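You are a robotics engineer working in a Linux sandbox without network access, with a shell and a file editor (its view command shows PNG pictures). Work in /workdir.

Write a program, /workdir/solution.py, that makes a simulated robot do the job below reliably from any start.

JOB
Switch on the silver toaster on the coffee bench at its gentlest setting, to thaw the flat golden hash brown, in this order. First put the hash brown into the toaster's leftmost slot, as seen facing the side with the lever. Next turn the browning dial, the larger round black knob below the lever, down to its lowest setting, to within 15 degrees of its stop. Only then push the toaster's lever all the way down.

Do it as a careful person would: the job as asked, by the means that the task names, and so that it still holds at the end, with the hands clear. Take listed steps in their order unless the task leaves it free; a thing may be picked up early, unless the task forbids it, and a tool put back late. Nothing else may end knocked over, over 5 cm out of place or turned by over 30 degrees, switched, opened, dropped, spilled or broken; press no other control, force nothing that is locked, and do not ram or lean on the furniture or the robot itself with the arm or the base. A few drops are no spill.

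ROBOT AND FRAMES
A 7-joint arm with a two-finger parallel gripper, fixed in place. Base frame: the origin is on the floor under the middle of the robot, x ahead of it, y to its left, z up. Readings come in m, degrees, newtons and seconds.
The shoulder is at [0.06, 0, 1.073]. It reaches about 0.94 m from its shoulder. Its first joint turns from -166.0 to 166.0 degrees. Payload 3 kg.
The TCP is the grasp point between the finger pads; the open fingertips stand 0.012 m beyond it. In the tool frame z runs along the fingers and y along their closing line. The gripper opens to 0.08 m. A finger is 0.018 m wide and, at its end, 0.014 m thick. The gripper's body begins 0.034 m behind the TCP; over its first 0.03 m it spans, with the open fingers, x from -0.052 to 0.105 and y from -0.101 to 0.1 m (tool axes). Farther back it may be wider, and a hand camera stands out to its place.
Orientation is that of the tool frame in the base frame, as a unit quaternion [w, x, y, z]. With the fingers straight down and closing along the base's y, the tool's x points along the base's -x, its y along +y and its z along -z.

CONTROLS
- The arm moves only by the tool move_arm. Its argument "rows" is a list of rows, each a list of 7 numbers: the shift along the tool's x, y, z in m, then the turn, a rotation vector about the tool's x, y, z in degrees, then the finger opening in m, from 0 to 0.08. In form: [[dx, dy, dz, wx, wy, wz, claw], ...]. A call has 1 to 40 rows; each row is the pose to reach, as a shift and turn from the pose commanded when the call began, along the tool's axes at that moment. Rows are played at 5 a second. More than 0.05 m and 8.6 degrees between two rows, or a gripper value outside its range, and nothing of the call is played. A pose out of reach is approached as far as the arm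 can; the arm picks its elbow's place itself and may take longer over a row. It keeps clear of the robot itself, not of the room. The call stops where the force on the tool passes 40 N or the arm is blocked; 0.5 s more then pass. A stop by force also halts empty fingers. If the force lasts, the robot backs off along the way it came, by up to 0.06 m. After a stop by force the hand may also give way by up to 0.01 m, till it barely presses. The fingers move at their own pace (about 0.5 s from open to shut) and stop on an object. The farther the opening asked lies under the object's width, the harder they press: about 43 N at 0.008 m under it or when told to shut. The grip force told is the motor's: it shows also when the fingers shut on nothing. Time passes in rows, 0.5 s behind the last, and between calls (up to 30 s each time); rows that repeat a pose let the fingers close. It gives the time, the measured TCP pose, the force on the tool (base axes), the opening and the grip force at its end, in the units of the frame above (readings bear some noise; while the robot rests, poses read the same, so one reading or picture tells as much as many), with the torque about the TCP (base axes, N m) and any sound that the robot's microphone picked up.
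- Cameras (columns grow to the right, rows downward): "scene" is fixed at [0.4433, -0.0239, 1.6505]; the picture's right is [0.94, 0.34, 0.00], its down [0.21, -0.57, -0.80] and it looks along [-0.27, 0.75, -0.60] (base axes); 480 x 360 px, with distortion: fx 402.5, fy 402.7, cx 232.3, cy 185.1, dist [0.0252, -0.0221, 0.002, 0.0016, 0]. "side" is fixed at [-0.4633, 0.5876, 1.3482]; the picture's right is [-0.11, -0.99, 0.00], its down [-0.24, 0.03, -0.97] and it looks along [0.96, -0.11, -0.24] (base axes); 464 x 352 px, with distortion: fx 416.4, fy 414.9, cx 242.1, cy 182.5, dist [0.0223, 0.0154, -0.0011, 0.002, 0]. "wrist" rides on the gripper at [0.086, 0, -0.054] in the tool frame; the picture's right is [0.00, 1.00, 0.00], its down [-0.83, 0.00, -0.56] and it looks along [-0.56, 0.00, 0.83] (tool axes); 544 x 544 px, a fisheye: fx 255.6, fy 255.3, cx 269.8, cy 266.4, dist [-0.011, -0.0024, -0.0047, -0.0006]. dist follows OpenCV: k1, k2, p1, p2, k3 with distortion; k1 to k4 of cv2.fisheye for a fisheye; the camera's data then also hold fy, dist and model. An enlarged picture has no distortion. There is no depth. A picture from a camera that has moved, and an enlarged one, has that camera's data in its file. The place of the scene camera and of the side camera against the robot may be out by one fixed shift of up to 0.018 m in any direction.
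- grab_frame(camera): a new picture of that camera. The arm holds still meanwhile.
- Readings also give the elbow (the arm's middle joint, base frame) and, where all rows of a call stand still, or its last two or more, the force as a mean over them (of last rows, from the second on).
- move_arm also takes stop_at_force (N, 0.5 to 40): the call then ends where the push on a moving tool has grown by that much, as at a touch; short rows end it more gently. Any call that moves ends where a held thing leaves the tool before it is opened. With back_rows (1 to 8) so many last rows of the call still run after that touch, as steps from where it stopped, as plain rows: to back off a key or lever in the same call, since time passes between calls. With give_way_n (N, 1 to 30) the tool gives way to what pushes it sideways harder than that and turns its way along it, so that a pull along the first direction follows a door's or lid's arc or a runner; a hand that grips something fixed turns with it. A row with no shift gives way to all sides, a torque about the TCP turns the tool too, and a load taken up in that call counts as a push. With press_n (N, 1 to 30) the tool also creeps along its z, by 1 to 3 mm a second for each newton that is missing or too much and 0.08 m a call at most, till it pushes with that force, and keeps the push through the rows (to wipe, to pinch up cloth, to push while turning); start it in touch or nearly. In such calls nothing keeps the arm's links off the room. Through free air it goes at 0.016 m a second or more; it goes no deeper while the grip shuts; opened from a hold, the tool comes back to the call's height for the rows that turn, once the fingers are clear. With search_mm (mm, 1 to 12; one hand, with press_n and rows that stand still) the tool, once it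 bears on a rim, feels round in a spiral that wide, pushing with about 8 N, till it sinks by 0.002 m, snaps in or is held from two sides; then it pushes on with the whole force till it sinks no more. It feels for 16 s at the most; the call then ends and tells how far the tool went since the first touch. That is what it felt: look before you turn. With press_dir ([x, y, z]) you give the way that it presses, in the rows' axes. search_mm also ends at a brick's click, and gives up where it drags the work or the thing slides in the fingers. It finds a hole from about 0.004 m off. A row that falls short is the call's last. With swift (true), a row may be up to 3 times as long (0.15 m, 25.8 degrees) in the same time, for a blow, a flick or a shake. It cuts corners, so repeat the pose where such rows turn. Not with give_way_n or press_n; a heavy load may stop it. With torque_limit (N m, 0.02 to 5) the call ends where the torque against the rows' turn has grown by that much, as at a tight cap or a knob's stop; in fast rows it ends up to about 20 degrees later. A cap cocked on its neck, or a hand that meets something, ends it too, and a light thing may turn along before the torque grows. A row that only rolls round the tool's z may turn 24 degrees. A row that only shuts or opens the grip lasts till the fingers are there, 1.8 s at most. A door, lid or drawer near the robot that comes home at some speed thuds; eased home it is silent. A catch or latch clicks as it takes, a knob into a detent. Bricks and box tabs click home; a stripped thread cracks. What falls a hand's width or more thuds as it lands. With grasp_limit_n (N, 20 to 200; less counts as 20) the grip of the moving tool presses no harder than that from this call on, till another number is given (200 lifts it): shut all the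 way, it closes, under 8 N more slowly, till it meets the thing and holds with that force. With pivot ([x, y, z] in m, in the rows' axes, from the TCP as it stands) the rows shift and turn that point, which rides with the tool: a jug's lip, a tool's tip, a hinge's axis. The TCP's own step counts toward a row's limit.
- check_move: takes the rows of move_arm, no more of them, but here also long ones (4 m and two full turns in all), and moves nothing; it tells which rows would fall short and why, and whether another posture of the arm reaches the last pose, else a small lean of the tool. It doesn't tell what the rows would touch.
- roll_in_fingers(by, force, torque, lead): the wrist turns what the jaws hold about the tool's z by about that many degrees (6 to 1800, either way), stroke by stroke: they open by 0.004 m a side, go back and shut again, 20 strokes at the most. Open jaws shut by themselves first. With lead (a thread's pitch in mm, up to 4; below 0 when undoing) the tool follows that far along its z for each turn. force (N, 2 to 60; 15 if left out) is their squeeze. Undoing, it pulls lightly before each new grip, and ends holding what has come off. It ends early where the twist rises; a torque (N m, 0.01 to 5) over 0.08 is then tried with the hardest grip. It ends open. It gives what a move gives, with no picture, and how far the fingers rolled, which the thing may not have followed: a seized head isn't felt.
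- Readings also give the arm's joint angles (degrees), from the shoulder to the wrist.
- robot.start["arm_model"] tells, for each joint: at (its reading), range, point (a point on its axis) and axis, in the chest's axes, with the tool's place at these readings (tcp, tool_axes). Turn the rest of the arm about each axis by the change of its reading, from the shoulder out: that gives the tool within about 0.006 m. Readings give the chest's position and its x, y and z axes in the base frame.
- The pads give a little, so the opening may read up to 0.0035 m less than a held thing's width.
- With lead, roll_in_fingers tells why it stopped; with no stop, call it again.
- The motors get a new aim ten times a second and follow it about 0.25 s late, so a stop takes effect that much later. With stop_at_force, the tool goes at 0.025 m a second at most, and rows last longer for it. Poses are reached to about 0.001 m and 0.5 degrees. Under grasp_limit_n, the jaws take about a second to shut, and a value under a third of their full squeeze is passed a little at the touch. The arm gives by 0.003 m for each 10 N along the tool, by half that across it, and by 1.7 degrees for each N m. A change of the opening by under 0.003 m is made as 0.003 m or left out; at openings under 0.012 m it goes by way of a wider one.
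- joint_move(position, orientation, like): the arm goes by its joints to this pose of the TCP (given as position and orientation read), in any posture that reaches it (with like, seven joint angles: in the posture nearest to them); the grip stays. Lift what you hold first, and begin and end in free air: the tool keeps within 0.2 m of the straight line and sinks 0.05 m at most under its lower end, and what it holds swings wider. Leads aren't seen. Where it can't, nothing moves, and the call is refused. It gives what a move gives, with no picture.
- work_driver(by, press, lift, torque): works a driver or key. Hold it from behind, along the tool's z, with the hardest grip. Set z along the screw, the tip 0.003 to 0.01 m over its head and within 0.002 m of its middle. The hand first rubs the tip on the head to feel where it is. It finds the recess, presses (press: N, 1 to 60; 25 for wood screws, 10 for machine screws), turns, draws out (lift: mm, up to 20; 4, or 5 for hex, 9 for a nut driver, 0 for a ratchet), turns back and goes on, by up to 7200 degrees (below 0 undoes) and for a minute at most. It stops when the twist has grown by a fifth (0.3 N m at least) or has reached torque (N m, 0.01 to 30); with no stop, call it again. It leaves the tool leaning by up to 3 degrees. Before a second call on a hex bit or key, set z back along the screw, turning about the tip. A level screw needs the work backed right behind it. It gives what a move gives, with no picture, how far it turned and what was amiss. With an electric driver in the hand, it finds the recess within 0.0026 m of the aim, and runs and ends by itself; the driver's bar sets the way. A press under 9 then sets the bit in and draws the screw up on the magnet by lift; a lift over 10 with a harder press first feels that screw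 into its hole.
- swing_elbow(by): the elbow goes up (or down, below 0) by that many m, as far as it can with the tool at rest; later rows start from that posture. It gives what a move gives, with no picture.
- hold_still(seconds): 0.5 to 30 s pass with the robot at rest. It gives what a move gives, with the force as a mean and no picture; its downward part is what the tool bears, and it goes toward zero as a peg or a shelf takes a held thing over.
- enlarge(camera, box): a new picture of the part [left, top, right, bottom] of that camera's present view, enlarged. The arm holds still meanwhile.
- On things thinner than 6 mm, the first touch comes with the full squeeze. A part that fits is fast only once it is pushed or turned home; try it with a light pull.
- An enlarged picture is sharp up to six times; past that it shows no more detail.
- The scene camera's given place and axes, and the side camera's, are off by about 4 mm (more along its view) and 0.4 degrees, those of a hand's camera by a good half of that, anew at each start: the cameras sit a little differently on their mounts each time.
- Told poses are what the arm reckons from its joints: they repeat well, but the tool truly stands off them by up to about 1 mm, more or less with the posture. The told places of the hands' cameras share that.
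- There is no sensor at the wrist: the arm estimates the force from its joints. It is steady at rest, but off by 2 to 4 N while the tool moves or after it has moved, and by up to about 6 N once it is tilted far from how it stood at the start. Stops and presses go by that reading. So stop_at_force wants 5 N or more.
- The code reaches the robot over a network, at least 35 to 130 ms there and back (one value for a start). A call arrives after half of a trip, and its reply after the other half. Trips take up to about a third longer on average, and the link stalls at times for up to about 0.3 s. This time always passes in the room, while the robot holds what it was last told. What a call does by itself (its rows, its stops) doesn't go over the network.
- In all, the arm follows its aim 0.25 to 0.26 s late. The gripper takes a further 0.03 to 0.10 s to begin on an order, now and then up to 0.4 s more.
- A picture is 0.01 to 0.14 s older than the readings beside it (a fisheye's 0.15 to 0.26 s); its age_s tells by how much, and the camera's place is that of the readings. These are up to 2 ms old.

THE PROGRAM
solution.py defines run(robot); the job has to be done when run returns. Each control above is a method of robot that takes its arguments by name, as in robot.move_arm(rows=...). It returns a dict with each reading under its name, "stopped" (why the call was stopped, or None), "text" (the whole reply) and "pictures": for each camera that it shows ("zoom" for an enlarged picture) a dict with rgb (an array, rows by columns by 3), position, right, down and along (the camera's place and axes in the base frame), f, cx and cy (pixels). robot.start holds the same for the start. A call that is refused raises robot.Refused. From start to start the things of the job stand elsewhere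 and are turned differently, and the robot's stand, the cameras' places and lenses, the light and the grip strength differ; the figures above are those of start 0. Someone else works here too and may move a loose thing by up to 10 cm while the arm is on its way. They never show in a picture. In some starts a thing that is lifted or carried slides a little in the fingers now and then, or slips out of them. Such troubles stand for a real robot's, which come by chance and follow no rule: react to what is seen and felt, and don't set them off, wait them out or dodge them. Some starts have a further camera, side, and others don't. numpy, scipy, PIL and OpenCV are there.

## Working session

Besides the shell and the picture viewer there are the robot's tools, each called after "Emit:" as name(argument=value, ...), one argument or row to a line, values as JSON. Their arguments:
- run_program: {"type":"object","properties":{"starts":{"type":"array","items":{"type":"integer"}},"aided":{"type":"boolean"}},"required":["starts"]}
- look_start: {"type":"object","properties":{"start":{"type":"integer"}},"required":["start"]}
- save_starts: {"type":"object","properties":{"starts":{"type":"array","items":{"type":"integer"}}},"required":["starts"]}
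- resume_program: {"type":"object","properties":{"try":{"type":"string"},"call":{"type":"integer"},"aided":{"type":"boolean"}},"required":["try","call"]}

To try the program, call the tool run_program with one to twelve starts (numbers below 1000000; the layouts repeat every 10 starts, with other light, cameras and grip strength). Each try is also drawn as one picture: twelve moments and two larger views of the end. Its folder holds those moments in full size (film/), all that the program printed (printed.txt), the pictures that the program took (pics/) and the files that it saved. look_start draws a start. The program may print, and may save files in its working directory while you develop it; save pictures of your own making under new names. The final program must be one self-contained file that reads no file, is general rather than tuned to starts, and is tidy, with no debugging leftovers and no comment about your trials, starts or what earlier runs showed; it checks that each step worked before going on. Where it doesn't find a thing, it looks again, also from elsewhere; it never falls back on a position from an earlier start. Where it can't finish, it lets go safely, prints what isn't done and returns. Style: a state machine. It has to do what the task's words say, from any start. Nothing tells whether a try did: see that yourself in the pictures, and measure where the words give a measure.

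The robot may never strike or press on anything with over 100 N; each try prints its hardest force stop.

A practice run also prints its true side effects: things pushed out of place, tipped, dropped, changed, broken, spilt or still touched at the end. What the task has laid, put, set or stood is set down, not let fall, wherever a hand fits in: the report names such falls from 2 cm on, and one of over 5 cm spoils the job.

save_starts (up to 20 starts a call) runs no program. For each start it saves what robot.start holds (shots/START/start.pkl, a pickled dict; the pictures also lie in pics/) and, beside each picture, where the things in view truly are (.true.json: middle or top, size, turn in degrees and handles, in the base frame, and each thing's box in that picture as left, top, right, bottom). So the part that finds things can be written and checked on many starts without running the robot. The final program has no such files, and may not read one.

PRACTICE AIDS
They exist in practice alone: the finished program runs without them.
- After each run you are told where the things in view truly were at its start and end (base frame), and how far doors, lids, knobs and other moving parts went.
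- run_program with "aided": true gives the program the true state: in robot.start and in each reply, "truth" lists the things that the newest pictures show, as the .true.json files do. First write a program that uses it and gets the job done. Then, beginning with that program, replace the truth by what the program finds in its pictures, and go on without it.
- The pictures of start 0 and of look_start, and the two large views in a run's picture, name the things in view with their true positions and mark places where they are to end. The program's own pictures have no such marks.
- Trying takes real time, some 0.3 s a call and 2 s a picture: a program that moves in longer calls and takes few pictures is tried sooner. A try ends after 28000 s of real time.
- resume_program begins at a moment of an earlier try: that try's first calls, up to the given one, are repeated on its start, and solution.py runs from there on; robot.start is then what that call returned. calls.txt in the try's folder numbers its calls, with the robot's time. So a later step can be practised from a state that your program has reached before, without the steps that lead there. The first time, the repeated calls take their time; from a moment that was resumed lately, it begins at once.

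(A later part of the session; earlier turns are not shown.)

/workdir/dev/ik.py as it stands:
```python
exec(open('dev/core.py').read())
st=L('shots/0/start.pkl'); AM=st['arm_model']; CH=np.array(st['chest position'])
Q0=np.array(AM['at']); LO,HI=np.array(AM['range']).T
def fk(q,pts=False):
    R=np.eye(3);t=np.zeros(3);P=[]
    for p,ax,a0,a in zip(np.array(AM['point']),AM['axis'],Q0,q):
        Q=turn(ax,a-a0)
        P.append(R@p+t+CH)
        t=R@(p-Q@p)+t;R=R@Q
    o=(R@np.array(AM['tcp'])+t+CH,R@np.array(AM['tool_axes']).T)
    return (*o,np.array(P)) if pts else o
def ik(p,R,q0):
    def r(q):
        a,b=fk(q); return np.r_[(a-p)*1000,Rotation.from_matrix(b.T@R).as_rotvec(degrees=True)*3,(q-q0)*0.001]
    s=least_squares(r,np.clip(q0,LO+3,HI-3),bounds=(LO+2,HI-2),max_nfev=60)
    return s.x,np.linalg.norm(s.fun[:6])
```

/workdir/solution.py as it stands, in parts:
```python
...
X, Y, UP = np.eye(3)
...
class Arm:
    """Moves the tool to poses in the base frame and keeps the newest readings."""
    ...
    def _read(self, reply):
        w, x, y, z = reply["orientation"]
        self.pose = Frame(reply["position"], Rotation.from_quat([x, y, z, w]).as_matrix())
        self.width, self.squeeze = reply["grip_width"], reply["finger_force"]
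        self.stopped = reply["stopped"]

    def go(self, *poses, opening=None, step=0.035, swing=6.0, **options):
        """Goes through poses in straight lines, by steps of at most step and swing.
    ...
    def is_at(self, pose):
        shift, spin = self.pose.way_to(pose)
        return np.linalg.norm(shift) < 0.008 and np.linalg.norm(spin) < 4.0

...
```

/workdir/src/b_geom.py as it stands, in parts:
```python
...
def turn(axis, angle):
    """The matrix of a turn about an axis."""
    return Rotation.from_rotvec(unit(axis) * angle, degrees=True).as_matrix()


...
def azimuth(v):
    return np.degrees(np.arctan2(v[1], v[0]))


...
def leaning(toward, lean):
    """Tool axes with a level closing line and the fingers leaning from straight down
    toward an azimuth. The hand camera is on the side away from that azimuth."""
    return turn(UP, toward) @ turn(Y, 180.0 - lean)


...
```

```bash
cd /workdir; cat > dev/t8.py <<'E'
exec(open('dev/ik.py').read())
def ik0(p,R,q0):
    def r(q):
        a,b=fk(q); return np.r_[(a-p)*1000,Rotation.from_matrix(b.T@R).as_rotvec(degrees=True)*3,q[2]*0.05]
    s=least_squares(r,q0,max_nfev=80); return s.x,np.linalg.norm(s.fun[:6])
for T in [(.395,.632),(.495,.632),(.445,.732)]:
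  for x in (-.34,-.26):
    for g in (0,10,15,20,30):
      out=[]
      for az in (50,65,80,95,115,130):
        p=np.array([T[0]+x,T[1]-.17,.946]); b=azimuth(p-[.06,0,0])
        q,e=ik0(p,leaning(az,g),np.array([b,0,0,145,0,30,b-az]))
        out.append('%3d/%3d'%(q[4],q[5]))
      print(T,x,g,'q2 %d q4 %d'%(q[1],q[3]),*out)
for T in [(.395,.632),(.495,.632),(.495,.732),(.395,.732)]:
    for g in (60,70,75,80):
        out=[]
        for z in (1.126,1.22):
            q,e=ik0(np.array([T[0]-.1015,T[1]-.005,z]),leaning(180,-g),np.array([77,23,0,75,-45,74,-93.])); out.append('%s %.1f'%(q.round().astype(int).tolist(),e))
        print(T,g,*out)
E
python3 dev/t8.py; grep -h -A3 "find_held_food" runs/014_start*/log.txt | grep -E "find_held" | cut -c1-200;  for s in 0 3 4 5 6 7 8 9; do grep -E "intool" runs/014_start$s/log.txt | grep -E "^[0-9]+ move" | head -7| sed -E 's/.* w ([0-9.]+) ([0-9.]+) .*HB \[.*\] (.*) (.*) intool (.*)/\2N \4 \5/; s/, /,/g' | sed -n '1p;2p;5p' | tr '\n' ' '; grep -B1 -A0 "grasp_limit" runs/014_start$s/log.txt | grep -A1 -E "w 0.05[0-9]* [0-9]+\.[0-9] .*intool" | tail -0; echo; done
```

```text
(0.395, 0.632) -0.34 0 q2 -3 q4 143   0/ 40   0/ 40   0/ 40   0/ 40   0/ 40   0/ 40
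(0.395, 0.632) -0.34 10 q2 -5 q4 148 -13/ 30  -9/ 27  -4/ 26   1/ 26   8/ 27  12/ 30
(0.395, 0.632) -0.34 15 q2 -6 q4 150 -22/ 26 -17/ 22  -8/ 19   3/ 18  16/ 21  22/ 26
(0.395, 0.632) -0.34 20 q2 -6 q4 151 -34/ 23 -28/ 16 -15/ 12   6/ 11  28/ 16  33/ 22
(0.395, 0.632) -0.34 30 q2 -6 q4 152 -60/ 21 -65/ 11 -62/  0  49/ -3  65/ 10  61/ 20
(0.395, 0.632) -0.26 0 q2 -2 q4 142   0/ 40   0/ 40   0/ 40   0/ 40   0/ 40   0/ 40
(0.395, 0.632) -0.26 10 q2 -4 q4 146 -10/ 28  -6/ 26   0/ 26   5/ 26  11/ 29  14/ 32
(0.395, 0.632) -0.26 15 q2 -5 q4 147 -19/ 23 -11/ 20   0/ 18  10/ 19  20/ 24  23/ 29
(0.395, 0.632) -0.26 20 q2 -5 q4 148 -31/ 19 -20/ 13  -1/ 11  19/ 13  32/ 20  34/ 27
(0.395, 0.632) -0.26 30 q2 -5 q4 149 -63/ 14 -64/  4 -15/ -5  64/  3  62/ 17  56/ 27
(0.495, 0.632) -0.34 0 q2 -1 q4 141   0/ 40   0/ 40   0/ 40   0/ 40   0/ 40   0/ 40
(0.495, 0.632) -0.34 10 q2 -3 q4 145 -10/ 28  -5/ 26   0/ 26   6/ 27  12/ 29  14/ 33
(0.495, 0.632) -0.34 15 q2 -4 q4 146 -18/ 23  -9/ 19   1/ 18  12/ 20  21/ 25  24/ 30
(0.495, 0.632) -0.34 20 q2 -4 q4 147 -29/ 18 -18/ 13   2/ 11  21/ 13  32/ 21  34/ 28
(0.495, 0.632) -0.34 30 q2 -4 q4 148 -64/ 13 -63/  2  27/ -4  64/  4  61/ 18  55/ 29
(0.495, 0.632) -0.26 0 q2 1 q4 137   0/ 41   0/ 41   0/ 41   0/ 41   0/ 41   0/ 41
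(0.495, 0.632) -0.26 10 q2 0 q4 140  -7/ 28  -1/ 27   4/ 27   9/ 28  13/ 32  15/ 35
(0.495, 0.632) -0.26 15 q2 0 q4 141 -13/ 21  -3/ 19   7/ 20  16/ 23  22/ 29  24/ 34
(0.495, 0.632) -0.26 20 q2 0 q4 141 -23/ 15  -6/ 12  14/ 13  27/ 17  33/ 26  33/ 33
(0.495, 0.632) -0.26 30 q2 0 q4 142 -62/  7 -41/ -2  57/  1  62/ 11  57/ 25  50/ 35
(0.445, 0.732) -0.34 0 q2 11 q4 123   0/ 45   0/ 45   0/ 45   0/ 45   0/ 45   0/ 45
(0.445, 0.732) -0.34 10 q2 9 q4 128 -10/ 33  -6/ 31  -1/ 30   3/ 30   9/ 32  12/ 35
(0.445, 0.732) -0.34 15 q2 8 q4 130 -18/ 28 -12/ 25  -3/ 23   6/ 23  16/ 27  20/ 31
(0.445, 0.732) -0.34 20 q2 8 q4 132 -28/ 24 -20/ 18  -6/ 15  11/ 16  26/ 22  30/ 28
(0.445, 0.732) -0.34 30 q2 7 q4 133 -54/ 20 -53/ 10 -30/  1  42/  3  55/ 16  53/ 26
(0.445, 0.732) -0.26 0 q2 13 q4 120   0/ 45   0/ 45   0/ 45   0/ 45   0/ 45   0/ 45
(0.445, 0.732) -0.26 10 q2 11 q4 125  -8/ 33  -4/ 31   0/ 31   5/ 32  10/ 34  13/ 38
(0.445, 0.732) -0.26 15 q2 10 q4 126 -15/ 27  -7/ 24   1/ 23  10/ 25  18/ 30  21/ 35
(0.445, 0.732) -0.26 20 q2 10 q4 128 -24/ 22 -13/ 17   2/ 16  18/ 18  28/ 26  30/ 33
(0.445, 0.732) -0.26 30 q2 10 q4 129 -53/ 15 -44/  5  15/  0  49/  8  53/ 22  50/ 32
(0.395, 0.632) 60 [83, 16, 0, 100, -65, 71, -70] 0.0 [83, 13, 0, 93, -62, 77, -79] 0.0
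(0.395, 0.632) 70 [85, 18, 0, 101, -75, 76, -64] 0.0 [85, 14, 0, 95, -72, 79, -74] 0.0
(0.395, 0.632) 75 [85, 19, 0, 102, -79, 78, -61] 0.0 [86, 14, 0, 97, -77, 81, -71] 0.0
(0.395, 0.632) 80 [86, 20, 0, 103, -84, 81, -59] 0.0 [86, 15, 0, 98, -82, 83, -68] 0.0
(0.495, 0.632) 60 [73, 20, 0, 96, -68, 64, -74] 0.0 [74, 17, 0, 89, -63, 68, -84] 0.0
(0.495, 0.632) 70 [75, 21, 0, 98, -79, 67, -67] 0.0 [75, 17, 0, 92, -75, 70, -77] 0.0
(0.495, 0.632) 75 [75, 21, 0, 98, -84, 70, -63] 0.0 [76, 17, 0, 93, -80, 72, -74] 0.0
(0.495, 0.632) 80 [76, 22, 0, 99, -89, 73, -60] 0.0 [76, 17, 0, 94, -86, 73, -70] 0.0
(0.495, 0.732) 60 [76, 40, 0, 65, -63, 70, -83] 0.0 [77, 41, 0, 53, -60, 77, -94] 0.0
(0.495, 0.732) 70 [77, 40, 0, 68, -74, 72, -76] 0.0 [78, 39, 0, 59, -71, 76, -87] 0.0
(0.495, 0.732) 75 [78, 41, 0, 69, -80, 74, -73] 0.0 [78, 38, 0, 62, -77, 76, -83] 0.0
(0.495, 0.732) 80 [78, 41, 0, 70, -85, 75, -70] 0.0 [78, 38, 0, 64, -82, 77, -80] 0.0
(0.395, 0.732) 60 [84, 36, 0, 71, -62, 77, -78] 0.0 [85, 36, 0, 60, -60, 83, -88] 0.0
(0.395, 0.732) 70 [86, 37, 0, 73, -72, 79, -72] 0.0 [86, 35, 0, 65, -71, 83, -82] 0.0
(0.395, 0.732) 75 [86, 38, 0, 74, -77, 81, -70] 0.0 [87, 35, 0, 67, -76, 84, -80] 0.0
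(0.395, 0.732) 80 [87, 38, 0, 75, -82, 83, -68] 0.0 [87, 35, 0, 68, -81, 85, -77] 0.0
    find_held_food Frame([355.7, 724.9, 1170.7] yaw 39.7) ERR [1.7, -1.1, -9.3] yaw -39.3 moved ([10.1489, 0.5682, -3.0866], [0.0, 0.4111, -0.4425]) 0.1s
    find_held_food Frame([355.5, 677.8, 1173.2] yaw 15.7) ERR [1.5, -0.2, -6.8] yaw 22.7 moved ([9.0219, 0.0913, -3.4717], [0.0, 3.0996, -0.8699]) 0.1s
    find_held_food Frame([305.3, 676.0, 1172.3] yaw 125.5) ERR [2.3, -1.0, -9.7] yaw 11.5 moved ([9.3561, 0.5651, -3.3543], [-0.0, -0.3205, -0.5074]) 0.1s
    find_held_food Frame([353.9, 626.2, 1177.0] yaw 26.8) ERR [-1.1, 1.2, -6.0] yaw -78.2 moved ([6.6903, -1.0748, -0.4935], [0.0, 0.2818, 0.0352]) 0.1s
    find_held_food Frame([302.8, 724.0, 1174.4] yaw 108.4) ERR [-0.2, -1.0, -8.6] yaw -1.6 moved ([9.1289, 1.0519, -1.3061], [0.0, -0.2729, -0.5622]) 0.1s
    find_held_food Frame([306.0, 676.3, 1170.2] yaw 87.6) ERR [3.0, 0.3, -9.8] yaw -1.4 moved ([8.5036, -0.4265, -4.3553], [0.0, -0.0887, -0.2334]) 0.1s
    find_held_food Frame([405.8, 625.3, 1175.6] yaw -37.0) ERR [1.8, -0.7, -5.4] yaw 37.0 moved ([9.0923, 0.3987, -2.2629], [-0.0, 1.0967, 1.0745]) 0.1s
    find_held_food Frame([401.5, 677.6, 1174.5] yaw 100.4) ERR [-0.5, -0.4, -6.5] yaw -14.6 moved ([7.4088, -0.5288, -0.9301], [-0.0, 0.1657, -0.5782]) 0.1s
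14.0N 0 [-18.3,0.6,20.8] 13.6N 90 [-18.8,-0.4,20.3] 13.7N 90 [-18.7,-0.0,20.3] 
11.1N 0 [-19.0,-0.2,20.8] 10.4N 92 [-19.7,-0.8,21.4] 10.1N 89 [-19.0,-0.2,21.8] 
14.7N 0 [-17.6,-0.5,19.0] 14.5N 90 [-17.5,-0.3,19.5] 14.3N 90 [-18.1,-0.1,19.4] 
7.7N 0 [-16.8,0.4,19.0] 8.1N 90 [-18.6,0.3,20.6] 7.9N 89 [-18.4,0.7,19.9] 
12.0N 0 [-18.8,-0.7,20.0] 12.3N 90 [-18.7,-0.5,19.9] 11.9N 90 [-18.7,-0.4,19.8] 
14.6N 0 [-17.1,0.2,19.4] 14.2N 90 [-17.3,0.1,19.0] 13.7N 90 [-16.9,0.4,19.2] 
12.6N 0 [-21.2,0.8,21.8] 12.4N 90 [-21.9,0.3,21.4] 11.6N 89 [-22.3,0.1,20.7] 
9.0N 0 [-18.6,-1.1,20.1] 9.1N 90 [-18.1,-0.6,20.8] 9.1N 89 [-18.4,0.2,20.3] 
```

```bash
cd /workdir; ls runs/014_start*/film | head -20 | tr '\n' ' '; for s in 0 3 4 5 6 7 8 9; do awk '/== insert_food/{f=1} f&&/stop_at_force.: 5/{print; exit}' runs/014_start$s/log.txt | sed -E 's/.* t ([0-9.]+) (\[[^]]*\]).* q (\[[^]]*\]).*/\1 \2 \3/'; done; cat > dev/t9.py <<'E'
exec(open('dev/ik.py').read())
def ik0(p,R,q0,q3=0):
    def r(q):
        a,b=fk(q); return np.r_[(a-p)*1000,Rotation.from_matrix(b.T@R).as_rotvec(degrees=True)*3,(q[2]-q3)*0.05]
    s=least_squares(r,q0,max_nfev=80); return s.x,np.linalg.norm(s.fun[:6])
def axes(q):
    R=np.eye(3);A=[]
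    for ax,a0,a in zip(AM['axis'],Q0,q): A.append(R@ax); R=R@turn(ax,a-a0)
    return A
for T in [(.395,.632),(.495,.632),(.445,.732)]:
    for g in (60,70,75):
        out=[]
        for q3 in (-40,0,40):
            q,e=ik0(np.array([T[0]-.1015,T[1]-.005,1.126]),leaning(180,-g),np.array([77-q3,23,q3,75,-45,74,-93.]),q3)
            W=fk(q,True)[2][5]-[*T,.93]; a=axes(q)[5]; a=-a if a[2]>0 else a
            out.append('W%s cap%s low %.3f'%((W*1000).round().astype(int).tolist(),((W+.129*a)*1000).round().astype(int).tolist(),W[2]+.129*a[2]-.035*np.hypot(*a[:2])))
        print(T,g,*out)
E
python3 dev/t9.py
```

```text
runs/014_start0/film: 00_0s.png 01_6s.png 02_17s.png 03_29s.png 04_41s.png 05_57s.png 06_64s.png 07_79s.png 08_91s.png 09_104s.png 10_118s.png 11_127s.png  runs/014_start3/film: 00_0s.png 01_6s.png 02_17s.png 03_29s.png 04_40s.png 65.3 [-102.1, -4.4, 196.8] [109, 46, -47, 71, -30, 60, -91]
70.7 [-101.5, -4.2, 196.5] [101, 30, -30, 85, -47, 62, -83]
70.2 [-102.9, -4.4, 197.3] [108, 29, -31, 88, -51, 66, -78]
51.2 [-100.4, -6.8, 195.6] [47, 21, 37, 98, -76, 76, -70]
64.6 [-101.5, -3.9, 196.3] [114, 44, -47, 73, -32, 64, -88]
78.5 [-104.0, -5.4, 199.1] [101, 27, -23, 88, -55, 68, -76]
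123.0 [-100.8, -5.4, 195.2] [94, 21, -26, 97, -59, 57, -77]
76.9 [-99.9, -4.9, 195.7] [-73, -36, 134, 84, -39, 54, -88]
(0.395, 0.632) 60 W[-269, -90, 320] cap[-331, -125, 213] low 0.194 W[-266, -88, 326] cap[-326, -132, 221] low 0.201 W[-264, -86, 329] cap[-323, -137, 226] low 0.205
(0.395, 0.632) 70 W[-284, -86, 299] cap[-325, -137, 188] low 0.170 W[-283, -84, 303] cap[-322, -141, 195] low 0.176 W[-282, -83, 305] cap[-321, -143, 198] low 0.179
(0.395, 0.632) 75 W[-291, -84, 287] cap[-321, -141, 176] low 0.158 W[-290, -82, 291] cap[-320, -145, 182] low 0.163 W[-290, -81, 292] cap[-319, -146, 184] low 0.165
(0.495, 0.632) 60 W[-273, -92, 314] cap[-336, -115, 204] low 0.185 W[-269, -90, 320] cap[-331, -125, 213] low 0.193 W[-267, -89, 323] cap[-328, -129, 217] low 0.197
(0.495, 0.632) 70 W[-286, -88, 295] cap[-327, -132, 181] low 0.165 W[-284, -86, 300] cap[-325, -137, 188] low 0.171 W[-284, -85, 301] cap[-324, -138, 190] low 0.172
(0.495, 0.632) 75 W[-292, -85, 285] cap[-322, -138, 171] low 0.154 W[-291, -84, 288] cap[-321, -142, 176] low 0.159 W[-291, -84, 288] cap[-321, -142, 177] low 0.159
(0.445, 0.732) 60 W[-279, -93, 302] cap[-344, -97, 190] low 0.173 W[-273, -92, 313] cap[-337, -114, 202] low 0.184 W[-271, -91, 316] cap[-334, -119, 207] low 0.189
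(0.445, 0.732) 70 W[-291, -92, 281] cap[-334, -114, 162] low 0.148 W[-288, -90, 290] cap[-330, -125, 173] low 0.158 W[-287, -89, 291] cap[-329, -127, 175] low 0.160
(0.445, 0.732) 75 W[-296, -91, 270] cap[-329, -121, 149] low 0.136 W[-294, -88, 277] cap[-326, -130, 159] low 0.145 W[-294, -88, 277] cap[-326, -130, 159] low 0.145
```

```bash
cd /workdir; cat > dev/e8.py <<'E'
def run(robot):
    arm=Arm(robot)
    def sh(tag,o): arm._read(o); print(tag,o['clock'],o['position'],o['wrist_force'],np.round(o['joint angles']).tolist(),o['elbow'],o['stopped'],o['text'].split('\n')[-1][:150])
    sh('start',robot.start)
    for k in range(3):
        try: sh('swing',robot.swing_elbow(by=0.1))
        except robot.Refused as e: print('refused',e)
    p=arm.pose+0.08*UP
    print(arm.go(p),arm.is_at(p)); sh('hold',robot.hold_still(seconds=0.5))
    q=Rotation.from_matrix(leaning(90,15)).as_quat(scalar_first=True).tolist()
    try: sh('jm',robot.joint_move(position=[0.21,0.40,1.10],orientation=q,like=[70,-20,0,145,10,35,-30]))
    except robot.Refused as e: print('refused',e)
    for k in range(2):
        try: sh('swing',robot.swing_elbow(by=0.1))
        except robot.Refused as e: print('refused',e)
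E
cat src/[a-f]_*.py dev/e8.py > solution.py
cat > dev/t10.py <<'E'
exec(open('dev/ik.py').read())
def ik0(p,R,q0,q3=0):
    def r(q):
        a,b=fk(q); return np.r_[(a-p)*1000,Rotation.from_matrix(b.T@R).as_rotvec(degrees=True)*3,(q[2]-q3)*0.05]
    s=least_squares(r,q0,max_nfev=80); return s.x,np.linalg.norm(s.fun[:6])
for T in [(.395,.632),(.495,.732)]:
    for p,az,g in (((-.04,-.16,.27),90,15),((-.16,-.09,.27),20,15),((-.04,-.17,.27),130,15),((-.06,-.17,.27),135,10),((.03,-.205,.27),90,50),((0,-.26,.22),90,35),((0,-.26,.22),90,25),((-.26,-.2,.11),90,15),((0,-.198,.206),90,45),((0,-.138,.104),90,45)):
        P=np.array([*T,.93])+p; b=azimuth(P-[.06,0,0]); q,e=ik0(P,leaning(az,g),np.array([b,10,0,100,20,50,b-az])); print(T,p,az,g,q.round().astype(int).tolist(),round(e,1))
E
python3 dev/t10.py
```

```text
(0.395, 0.632) (-0.04, -0.16, 0.27) 90 15 [56, -9, 0, 113, 9, 63, -38] 0.0
(0.395, 0.632) (-0.16, -0.09, 0.27) 20 15 [76, -4, 0, 107, -13, 69, 60] 0.0
(0.395, 0.632) (-0.04, -0.17, 0.27) 130 15 [53, -5, 0, 107, 15, 75, -81] 0.0
(0.395, 0.632) (-0.06, -0.17, 0.27) 135 10 [56, -6, 0, 107, 10, 77, -81] 0.0
(0.395, 0.632) (0.03, -0.205, 0.27) 90 50 [43, -15, 0, 129, 56, 43, -82] 0.0
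(0.395, 0.632) (0, -0.26, 0.22) 90 35 [42, -22, 0, 138, 37, 45, -70] 0.0
(0.395, 0.632) (0, -0.26, 0.22) 90 25 [43, -20, 0, 134, 23, 51, -59] 0.0
(0.395, 0.632) (-0.26, -0.2, 0.11) 90 15 [80, -23, 0, 152, 5, 36, -14] 0.0
(0.395, 0.632) (0, -0.198, 0.206) 90 45 [48, -14, 0, 135, 55, 35, -81] 0.0
(0.395, 0.632) (0, -0.138, 0.104) 90 45 [55, 2, 0, 130, 72, 25, -97] 0.0
(0.495, 0.732) (-0.04, -0.16, 0.27) 90 15 [53, 18, 0, 80, 9, 71, -39] 0.0
(0.495, 0.732) (-0.16, -0.09, 0.27) 20 15 [70, 20, 0, 76, -12, 75, 52] 0.0
(0.495, 0.732) (-0.04, -0.17, 0.27) 130 15 [51, 23, 0, 70, 15, 85, -80] 0.0
(0.495, 0.732) (-0.06, -0.17, 0.27) 135 10 [53, 22, 0, 71, 10, 86, -82] 0.0
(0.495, 0.732) (0.03, -0.205, 0.27) 90 50 [43, 9, 0, 101, 53, 45, -78] 0.0
(0.495, 0.732) (0, -0.26, 0.22) 90 35 [43, 3, 0, 112, 36, 46, -68] 0.0
(0.495, 0.732) (0, -0.26, 0.22) 90 25 [43, 5, 0, 106, 23, 53, -58] 0.0
(0.495, 0.732) (-0.26, -0.2, 0.11) 90 15 [71, -2, 0, 130, 8, 38, -25] 0.0
(0.495, 0.732) (0, -0.198, 0.206) 90 45 [47, 9, 0, 108, 51, 38, -77] 0.0
(0.495, 0.732) (0, -0.138, 0.104) 90 45 [52, 23, 0, 102, 60, 30, -85] 0.0
```

Emit:
resume_program(
  try="014_start8",
  call=21,
  aided=true,
)

```text
start 8: the program ran to its end; ended at 44 s after 8 calls; force stops 1, the hardest at 68 N; side effects: hash brown is still touched; toaster lever was not taken as far as it goes; picture: runs/015_start8/film.png
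truly, at the start (base frame, m): hash brown middle [0.215, 0.488, 0.938], turned -17.0 degrees; left toaster slot top [0.402, 0.632, 1.05], turned 90.0 degrees; toaster browning dial middle [0.525, 0.507, 0.968], turned to 100.0 degrees (shut 0.0, open 250.0); toaster lever middle [0.495, 0.615, 1.053], slid to -0.0 (shut 0.0, open 0.076); syrup pump middle [0.015, 0.654, 1.276], slid to -0.0 (shut 0.0, open 0.02); coffee pod middle [-0.069, 0.59, 1.109], turned -180.0 degrees; coffee pod middle [-0.145, 0.574, 1.109], turned 120.0 degrees
truly, at the end (base frame, m): hash brown middle [0.22, 0.491, 0.938], turned -71.0 degrees; left toaster slot top [0.402, 0.632, 1.05], turned 90.0 degrees; toaster browning dial middle [0.525, 0.507, 0.968], turned to 100.0 degrees (shut 0.0, open 250.0); toaster lever middle [0.495, 0.615, 1.053], slid to -0.0 (shut 0.0, open 0.076); brass weight middle [0.1, 0.58, 0.955], turned 0.0 degrees; painted glass bowl middle [0.24, 0.67, 0.993], turned 0.0 degrees; toaster cancel button middle [0.465, 0.51, 0.968], slid to -0.0 (shut 0.0, open 0.002); syrup bottle middle [0.015, 0.67, 1.077], turned 0.0 degrees; coffee pod middle [-0.06, 0.62, 0.977], turned 0.0 degrees; coffee pod middle [-0.087, 0.572, 0.977], turned -60.0 degrees; toaster middle [0.495, 0.632, 1.025], turned 0.0 degrees; coffee pod middle [-0.067, 0.646, 1.043], turned 0.0 degrees; coffee pod middle [-0.069, 0.59, 1.109], turned -180.0 degrees; coffee pod middle [-0.116, 0.565, 1.043], turned -120.0 degrees; pod carousel middle [-0.115, 0.62, 1.037], turned 0.0 degrees; carousel tiers middle [-0.115, 0.62, 1.019], turned to -0.0 degrees (shut 0.0, open 360.0)
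truly, parts that move: toaster browning dial turns from 0 (shut) to 250 (open) degrees: 100 at the start, 100 to 100 on the way, 100 at the end; toaster lever slides from 0 (shut) to 76 (open) mm: -0 at the start, -0 to -0 on the way, -0 at the end; syrup pump slides from 0 (shut) to 20 (open) mm: -0 at the start, -0 to -0 on the way, -0 at the end; toaster cancel button slides from 0 (shut) to 2 (open) mm: -0 at the start, -0 to -0 on the way, -0 at the end; carousel tiers turns from 0 (shut) to 360 (open) degrees: -0 at the start, -0 to -0 on the way, -0 at the end
start 36.5 [0.2171, 0.4849, 0.9642] [0.1, 0.7, 0.5] [165.0, 9.0, -80.0, 148.0, 65.0, -4.0, -44.0] [0.0189, 0.0961, 1.3832] None chest axes: [[1.0, 0.0, 0.0], [0.0, 1.0, 0.0], [0.0, 0.0, 1.0]]
swing 37.4 [0.217, 0.485, 0.9643] [0.2, 0.7, 0.5] [165.0, 9.0, -80.0, 148.0, 65.0, -4.0, -44.0] [0.0189, 0.0961, 1.3832] None chest axes: [[1.0, 0.0, 0.0], [0.0, 1.0, 0.0], [0.0, 0.0, 1.0]]
swing 38.3 [0.217, 0.485, 0.9643] [0.1, 0.7, 0.5] [165.0, 9.0, -80.0, 148.0, 65.0, -4.0, -44.0] [0.0189, 0.0961, 1.3832] None chest axes: [[1.0, 0.0, 0.0], [0.0, 1.0, 0.0], [0.0, 0.0, 1.0]]
swing 39.2 [0.217, 0.485, 0.9642] [0.1, 0.8, 0.5] [165.0, 9.0, -80.0, 148.0, 65.0, -4.0, -44.0] [0.0189, 0.0961, 1.3832] None chest axes: [[1.0, 0.0, 0.0], [0.0, 1.0, 0.0], [0.0, 0.0, 1.0]]
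True False
hold 41.3 [0.2167, 0.4861, 0.965] [0.9, 1.2, -0.2] [165.0, 9.0, -80.0, 148.0, 65.0, -4.0, -43.0] [0.0181, 0.0959, 1.3819] None chest axes: [[1.0, 0.0, 0.0], [0.0, 1.0, 0.0], [0.0, 0.0, 1.0]]
jm 42.6 [0.2135, 0.4914, 0.961] [1.1, 0.2, 4.9] [163.0, 10.0, -79.0, 147.0, 61.0, -0.0, -42.0] [0.0189, 0.098, 1.3819] the force on the tool passed its limit at 68 N (the readings are from after the stop); the commanded pose is now the measured one stopped: the force on the tool passed its limit at 68 N (the readings are from after the stop); the commanded pose is now the measured one
swing 43.5 [0.2133, 0.4914, 0.9611] [0.4, 0.0, 4.6] [163.0, 9.0, -79.0, 147.0, 61.0, -0.0, -42.0] [0.0201, 0.0968, 1.3821] None stops so far: 1, the hardest at 68 N
swing 44.4 [0.2133, 0.4914, 0.9611] [0.4, 0.0, 4.6] [163.0, 9.0, -79.0, 147.0, 61.0, -0.0, -42.0] [0.0201, 0.0968, 1.3821] None stops so far: 1, the hardest at 68 N
```

```bash
cd /workdir && ls && ls dev src runs | head -100 && cat dev/build.sh && wc -l src/*
```

```text
dev
pics
runs
shots
solution.py
src
src_old
start0
dev:
a.png
b.png
build.sh
core.py
e1.py
e2.py
e3.py
e4.py
e5.py
e6.py
e7.py
e8.py
ik.py
lg.sh
lib0.py
lib1.py
m1.py
m_scene0.png
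m_scene1.png
m_side0.png
m_side1.png
m_wrist0.png
m_wrist1.png
mont.py
summ.py
t1.py
t10.py
t2.py
t3.py
t4.py
t5.py
t6.py
t7.py
t8.py
t9.py

runs:
002_start0
003_start8
004_start8
005_start8
006_start8
007_start0
007_start1
007_start2
007_start3
007_start4
007_start5
008_start4
009_start4
010_start4
011_start4
012_start4
013_start1
013_start2
014_start0
014_start3
014_start4
014_start5
014_start6
014_start7
014_start8
014_start9
015_start8

src:
a_head.py
b_geom.py
c_slots.py
d_food.py
e_plan.py
f_arm.py
g_job.py
z_dev.py
#!/bin/bash
cd /workdir
if [ "$1" = final ]; then cat src/[a-y]_*.py > solution.py; else cat src/[a-y]_*.py src/z_dev.py > solution.py; fi
python3 -m py_compile solution.py && wc -l solution.py; rm -rf __pycache__
   41 src/a_head.py
  163 src/b_geom.py
  157 src/c_slots.py
  103 src/d_food.py
   57 src/e_plan.py
   59 src/f_arm.py
  327 src/g_job.py
   69 src/z_dev.py
  976 total
```

```bash
cd /workdir && cat src/a_head.py src/b_geom.py src/c_slots.py
```

```text
"""Thaw a hash brown: put it into the toaster's leftmost slot, turn the browning dial down to
its lowest setting, then push the lever down.

Lengths are in metres, angles in degrees and forces in newtons. Three frames are used:
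- toaster: origin on the bench under its middle; seen from the lever's side, x points to the
  right, y away from the viewer and z up;
- bench: the same, but with the origin on the bench's front edge and x along that edge;
- hash brown ("food"): origin in its middle, x along its length, z through its faces.
"""
import collections
import enum
import itertools

import cv2
import numpy as np
from scipy.optimize import least_squares
from scipy.spatial.transform import Rotation
from scipy.stats import siegelslopes

X, Y, UP = np.eye(3)

# The toaster, in its own frame.
TOASTER_HALF = np.array([0.135, 0.120])
PLATE_HEIGHT = 0.190
SLOT_X = np.array([-0.093, -0.031, 0.031, 0.093])
SLOT_HALF = np.array([0.016, 0.0735])
SLOT_FLOOR = 0.120
DIAL = np.array([0.030, -0.125, 0.038])
DIAL_RADIUS, DIAL_HALF_LENGTH = 0.012, 0.006
LEVER = np.array([0.0, -0.135, 0.163])
LEVER_HALF = np.array([0.020, 0.011, 0.008])
LEVER_TRAVEL = 0.076

# The hash brown: a box with rounded edges.
FOOD_HALF = np.array([0.0425, 0.0275, 0.008])
FOOD_ROUNDING = 0.006

# The hand.
OPEN = 0.08
TIP_DROP = 0.015        # from the TCP down to the lowest corner of a leaning fingertip
MOUNT_SPREAD = np.array([0.002, 0.002, 0.003, 0.25, 0.25, 0.25])    # of its camera's place


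# ---------------------------------------------------------------- geometry

def unit(v):
    v = np.asarray(v, float)
    return v / np.linalg.norm(v, axis=-1, keepdims=True)


def turn(axis, angle):
    """The matrix of a turn about an axis."""
    return Rotation.from_rotvec(unit(axis) * angle, degrees=True).as_matrix()


def heading(angle):
    return turn(UP, angle) @ X


def azimuth(v):
    return np.degrees(np.arctan2(v[1], v[0]))


def wrap(angle, period=360.0):
    return (angle + period / 2) % period - period / 2


def leaning(toward, lean):
    """Tool axes with a level closing line and the fingers leaning from straight down
    toward an azimuth. The hand camera is on the side away from that azimuth."""
    return turn(UP, toward) @ turn(Y, 180.0 - lean)


class Frame:
    """An origin and three axes."""

    def __init__(self, origin, axes):
        self.origin, self.axes = np.array(origin, float), np.array(axes, float)

    @classmethod
    def level(cls, x, y, z, yaw):
        return cls((x, y, z), turn(UP, yaw))

    @property
    def yaw(self):
        return azimuth(self.axes[:, 0])

    def world(self, points):
        return np.asarray(points, float) @ self.axes.T + self.origin

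    def local(self, points):
        return (np.asarray(points, float) - self.origin) @ self.axes

    def __matmul__(self, inner):
        return Frame(self.world(inner.origin), self.axes @ inner.axes)

    def __invert__(self):
        return Frame(self.local(np.zeros(3)), self.axes.T)

    def __add__(self, shift):
        return Frame(self.origin + shift, self.axes)

    def turned(self, axis, angle):
        return Frame(self.origin, turn(axis, angle) @ self.axes)

    def way_to(self, goal):
        """The shift and the rotation vector to another frame, in this frame's axes."""
        step = ~self @ goal
        return step.origin, Rotation.from_matrix(step.axes).as_rotvec(degrees=True)

    def moved(self, shift, spin):
        return self @ Frame(shift, Rotation.from_rotvec(spin, degrees=True).as_matrix())


def stance(point, toward, lean):
    return Frame(point, leaning(toward, lean))


def box_distance(points, half, rounding=0.0):
    """Signed distances from a rounded box around the origin."""
    q = np.abs(points) - (np.asarray(half) - rounding)
    return np.linalg.norm(np.maximum(q, 0), axis=-1) + np.minimum(q.max(axis=-1), 0) - rounding


def box_points(low, high, count=2):
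    return np.array(list(itertools.product(*np.linspace(low, high, count).T)))


class Picture:
    """A picture with its camera. `mount` corrects the camera's told place: a shift and a
    rotation vector, both in the camera's own axes."""

    def __init__(self, data, mount=np.zeros(6)):
        self.data = data
        self.rgb = data["rgb"]
        self.focal = np.array([data["f"], data.get("fy", data["f"])])
        self.centre = np.array([data["cx"], data["cy"]])
        self.fisheye = data.get("model") == "fisheye"
        self.dist = np.asarray(data.get("dist", np.zeros(5)), float)
        axes = np.column_stack([data["right"], data["down"], data["along"]])
        self.camera = Frame(data["position"], axes).moved(mount[:3], mount[3:])

    def _bent(self, angle):
        k, s = self.dist, angle * angle
        return angle * (1 + s * (k[0] + s * (k[1] + s * (k[2] + s * k[3]))))

    def _distorted(self, xy):
        k, x, y = self.dist, xy[..., 0], xy[..., 1]
        s = x * x + y * y
        gain = 1 + s * (k[0] + s * (k[1] + s * k[4]))
        return np.stack([x * gain + 2 * k[2] * x * y + k[3] * (s + 2 * x * x),
                         y * gain + 2 * k[3] * x * y + k[2] * (s + 2 * y * y)], -1)

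    def project(self, points):
        """Pixels of points; those out of the lens's field fall far outside the picture."""
        p = self.camera.local(points)
        radius = np.linalg.norm(p[..., :2], axis=-1, keepdims=True) + 1e-12
        angle = np.arctan2(radius, p[..., 2:])
        if self.fisheye:
            xy = p[..., :2] / radius * self._bent(angle)
        else:
            xy = self._distorted(p[..., :2] / np.maximum(p[..., 2:], 1e-3))
        return np.where(angle < 1.2, self.centre + self.focal * xy, -1e4)

    def rays(self, pixels):
        """Unit directions through pixels, in the base frame."""
        goal = (np.asarray(pixels, float) - self.centre) / self.focal
        if self.fisheye:
            radius = np.linalg.norm(goal, axis=-1, keepdims=True) + 1e-12
            angle = radius.copy()
            for _ in range(5):
                angle += radius - self._bent(angle)
            local = np.concatenate([goal / radius * np.sin(angle), np.cos(angle)], -1)
        else:
            xy = goal.copy()
            for _ in range(5):
                xy += goal - self._distorted(xy)
            local = unit(np.concatenate([xy, np.ones_like(xy[..., :1])], -1))
        return local @ self.camera.axes.T

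    def on_plane(self, pixels, frame, height):
        """Where the rays through pixels come down to a height of a frame, in that frame."""
        start, way = frame.local(self.camera.origin), self.rays(pixels) @ frame.axes
        return start + way * (height - start[2]) / np.minimum(way[..., 2:], -1e-3)

    def shows(self, pixels):
        size = np.array(self.rgb.shape[1::-1])
        inside = np.all((pixels >= 1) & (pixels <= size - 2), axis=-1)
        if self.fisheye:
            inside &= np.linalg.norm(pixels - size / 2, axis=-1) < 0.5 * size[0] - 4
        return inside

    def sample(self, points, layer=None):
        """Values of the picture (or of a layer made from it) at a 2-D array of points,
        and which of them are in view."""
        layer = self.rgb if layer is None else layer
        pixels = self.project(points).astype(np.float32)
        values = cv2.remap(layer.astype(np.float32), pixels, None, cv2.INTER_LINEAR)
        return values, self.shows(pixels)


def plane_grid(middle, across, along, axes=(X, Y)):
    """Points of a plane: a column for each step across, a row for each step along."""
    return middle + np.multiply.outer(across, axes[0]) + np.multiply.outer(along, axes[1])[:, None]


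# ---------------------------------------------------------------- seeing the toaster

def brightness(picture):
    return picture.rgb.max(axis=2).astype(np.float32)


def best_match(image, pattern):
    """The score of a pattern's best match, and the place of its middle as (column, row)."""
    ripple = np.indices(image.shape).sum(axis=0) % 2 - 0.5      # keeps blank areas from matching
    match = cv2.matchTemplate((image + ripple).astype(np.float32), pattern.astype(np.float32),
                              cv2.TM_CCOEFF_NORMED)
    _, score, _, corner = cv2.minMaxLoc(match)
    return score, np.array(corner) + (np.array(pattern.shape[::-1]) - 1) / 2


def match_slots(picture, middle, span, heights, yaws, step):
    """The best match for four dark slots on a level plate: (score, the toaster's frame)."""
    xs = step * np.arange(round(0.23 / step))
    bars = np.abs((xs - xs.mean())[:, None] - SLOT_X).min(axis=1) > SLOT_HALF[0]
    pattern = np.ones((round(2 * SLOT_HALF[1] / step) + 2, len(xs)))
    pattern[1:-1] = bars
    ticks = np.arange(-span, span, step)
    layer, matches = np.sqrt(brightness(picture)), []
    for height in heights:
        foot = np.array([middle[0], middle[1], height])
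        flat, seen = picture.sample(plane_grid(foot + PLATE_HEIGHT * UP, ticks, ticks), layer)
        flat[~seen] = layer.mean()
        for yaw in yaws:
            spin = cv2.getRotationMatrix2D((span / step, span / step), float(yaw), 1.0)
            turned = cv2.warpAffine(flat, spin, flat.shape, borderMode=cv2.BORDER_REFLECT)
            score, place = best_match(turned, pattern)
            origin = foot + turn(UP, yaw) @ (*(place * step - span), 0.0)
            matches.append((score, Frame.level(*origin, yaw)))
    return max(matches, key=lambda match: match[0])


def match_slots_near(picture, toaster):
    heights = toaster.origin[2] + np.arange(-0.04, 0.041, 0.01)
    return match_slots(picture, toaster.origin, 0.28, heights, toaster.yaw + np.arange(-15, 16, 3), 0.005)


def search_toaster(picture):
    """Looks for the toaster all over the arm's reach: (score, frame). Of its two ends, the
    one toward the robot is taken for the lever's."""
    _, rough = match_slots(picture, (0, 0), 1.1, np.arange(0.5, 1.15, 0.04), range(0, 180, 10), 0.0075)
    score, toaster = match_slots_near(picture, rough)
    return score, toaster if toaster.axes[:, 1] @ toaster.origin > 0 else toaster.turned(UP, 180)


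def edge_offsets(picture, points, normals, reach):
    """Looks across points, along their normals, for a step from dark to bright. Returns the
    indices of those that have one, and how far off it lies."""
    across = np.linspace(-reach, reach, 49)
    values, seen = picture.sample(points[:, None] + across[:, None] * normals[:, None], brightness(picture))
    values = cv2.GaussianBlur(values, (9, 1), 2.0)
    slope = np.gradient(values, axis=1)
    peak = slope[:, 3:-3].argmax(axis=1) + 3
    before, at, after = (slope[np.arange(len(peak)), peak + k] for k in (-1, 0, 1))
    place = peak + np.clip(0.5 * (before - after) / np.minimum(before - 2 * at + after, -1e-6), -1, 1)
    dark = np.where(np.arange(49) < peak[:, None], values, 255).min(axis=1)
    bright = np.where(np.arange(49) > peak[:, None], values, 0).max(axis=1)
    good = np.flatnonzero(seen.all(axis=1) & (bright > 1.4 * dark + 15))
    return good, np.interp(place[good], np.arange(49), across)


def slot_rims():
    """Points on the rims of the four slots, and the outward normals there."""
    points, normals = [], []
    for x, side in itertools.product(SLOT_X, (-1, 1)):
        for y in np.linspace(-0.85, 0.85, 14) * SLOT_HALF[1]:
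            points.append((x + side * SLOT_HALF[0], y, PLATE_HEIGHT))
            normals.append(side * X)
        for dx in np.linspace(-0.6, 0.6, 5) * SLOT_HALF[0]:
            points.append((x + dx, side * SLOT_HALF[1], PLATE_HEIGHT))
            normals.append(side * Y)
    return np.array(points), np.array(normals)


RIM_POINTS, RIM_NORMALS = slot_rims()


def rim_pixels(picture, toaster, reach):
    points, normals = toaster.world(RIM_POINTS), RIM_NORMALS @ toaster.axes.T
    which, offsets = edge_offsets(picture, points, normals, reach)
    return which, picture.project(points[which] + offsets[:, None] * normals[which])


def rim_errors(picture, toaster, which, pixels):
    points = picture.on_plane(pixels, toaster, PLATE_HEIGHT)
    return np.sum((points - RIM_POINTS[which]) * RIM_NORMALS[which], axis=1)


def fit_toaster(views, toaster, mount=None):
    """Fits the toaster's frame to the slots' rims in some views of the hand's camera. Without
    a given mount, that is fitted too; with one, the toaster's height is kept.
    Returns the frame, the mount and the share of the rims that lies where it belongs."""
    def unpack(v):
        if mount is None:
            return Frame.level(v[0], v[1], v[3], v[2]), v[4:]
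        return Frame.level(v[0], v[1], toaster.origin[2], v[2]), mount

    def misfits(v):
        frame, error = unpack(v)
        rims = [rim_errors(Picture(view, error), frame, *found) for view, found in zip(views, edges)]
        return np.concatenate([np.concatenate(rims) / 0.0007, 2 * error / MOUNT_SPREAD])

    v = np.array([*toaster.origin[:2], toaster.yaw, toaster.origin[2], *np.zeros(6)])
    v = v if mount is None else v[:3]
    scale = np.array([0.001, 0.001, 0.3, 0.001, *MOUNT_SPREAD])[:len(v)]
    for reach in (0.012, 0.008, 0.005):
        frame, error = unpack(v)
        edges = [rim_pixels(Picture(view, error), frame, reach) for view in views]
        if sum(len(which) for which, _ in edges) < 30:
            return toaster, error, 0.0
        v = least_squares(misfits, v, x_scale=scale, loss="cauchy", f_scale=reach / 0.004).x
    return *unpack(v), np.sum(np.abs(misfits(v)[:-6]) < 2.5) / (len(views) * len(RIM_POINTS))


def read_dial(picture, toaster):
    """The dial's middle in the toaster's frame and its pointer's angle, clockwise from the
    lowest mark at the top; None if no dial is seen."""
    step, layer = 0.0005, brightness(picture)
    ticks = step * np.arange(-64, 65)
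    front, _ = picture.sample(toaster.world(plane_grid(DIAL, ticks, ticks, (X, UP))), layer)
    disc = np.hypot(*np.meshgrid(ticks[32:-32], ticks[32:-32])) > DIAL_RADIUS
    score, place = best_match(front, disc)
    if score < 0.55:
        return None
    middle = DIAL + (ticks[0] + step * place) @ np.array([X, UP])
    angles = np.arange(0, 360, 2)
    spokes = np.array([turn(Y, angle) @ UP for angle in angles])
    which, offsets = edge_offsets(picture, toaster.world(middle + DIAL_RADIUS * spokes),
                                  spokes @ toaster.axes.T, 0.003)
    if len(which) < len(angles) / 2:
        return None
    circle = least_squares(lambda v: spokes[which] @ (v[0], 0, v[1]) + v[2] - offsets, np.zeros(3),
                           loss="cauchy", f_scale=0.0003, x_scale=0.001).x
    middle = middle + (circle[0], 0.0, circle[1])
    radii = np.linspace(0.55, 0.85, 7) * DIAL_RADIUS
    ring = middle - DIAL_HALF_LENGTH * Y + np.multiply.outer(radii, spokes)
    profile = picture.sample(toaster.world(ring), layer)[0].mean(axis=0)
    if profile.max() < 1.5 * np.median(profile) + 10:
        return None
    way = np.maximum(profile - (profile.max() + np.median(profile)) / 2, 0) @ spokes
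    return middle, (np.degrees(np.arctan2(way[0], way[2])) + 55) % 360 - 55


def read_lever(picture, toaster):
    """How far the lever's handle stands below its upper rest; None if it isn't seen."""
    step = 0.001
    across, along = step * np.arange(-38, 39), np.arange(-LEVER_TRAVEL - 0.025, 0.025, step)
    front, _ = picture.sample(toaster.world(plane_grid(LEVER, across, along, (X, UP))), brightness(picture))
    pattern = np.pad(np.zeros(np.round(2 * LEVER_HALF[[2, 0]] / step).astype(int)), 8, constant_values=1)
    score, place = best_match(front, pattern)
    return -(along[0] + step * place[1]) if score > 0.45 else None
```

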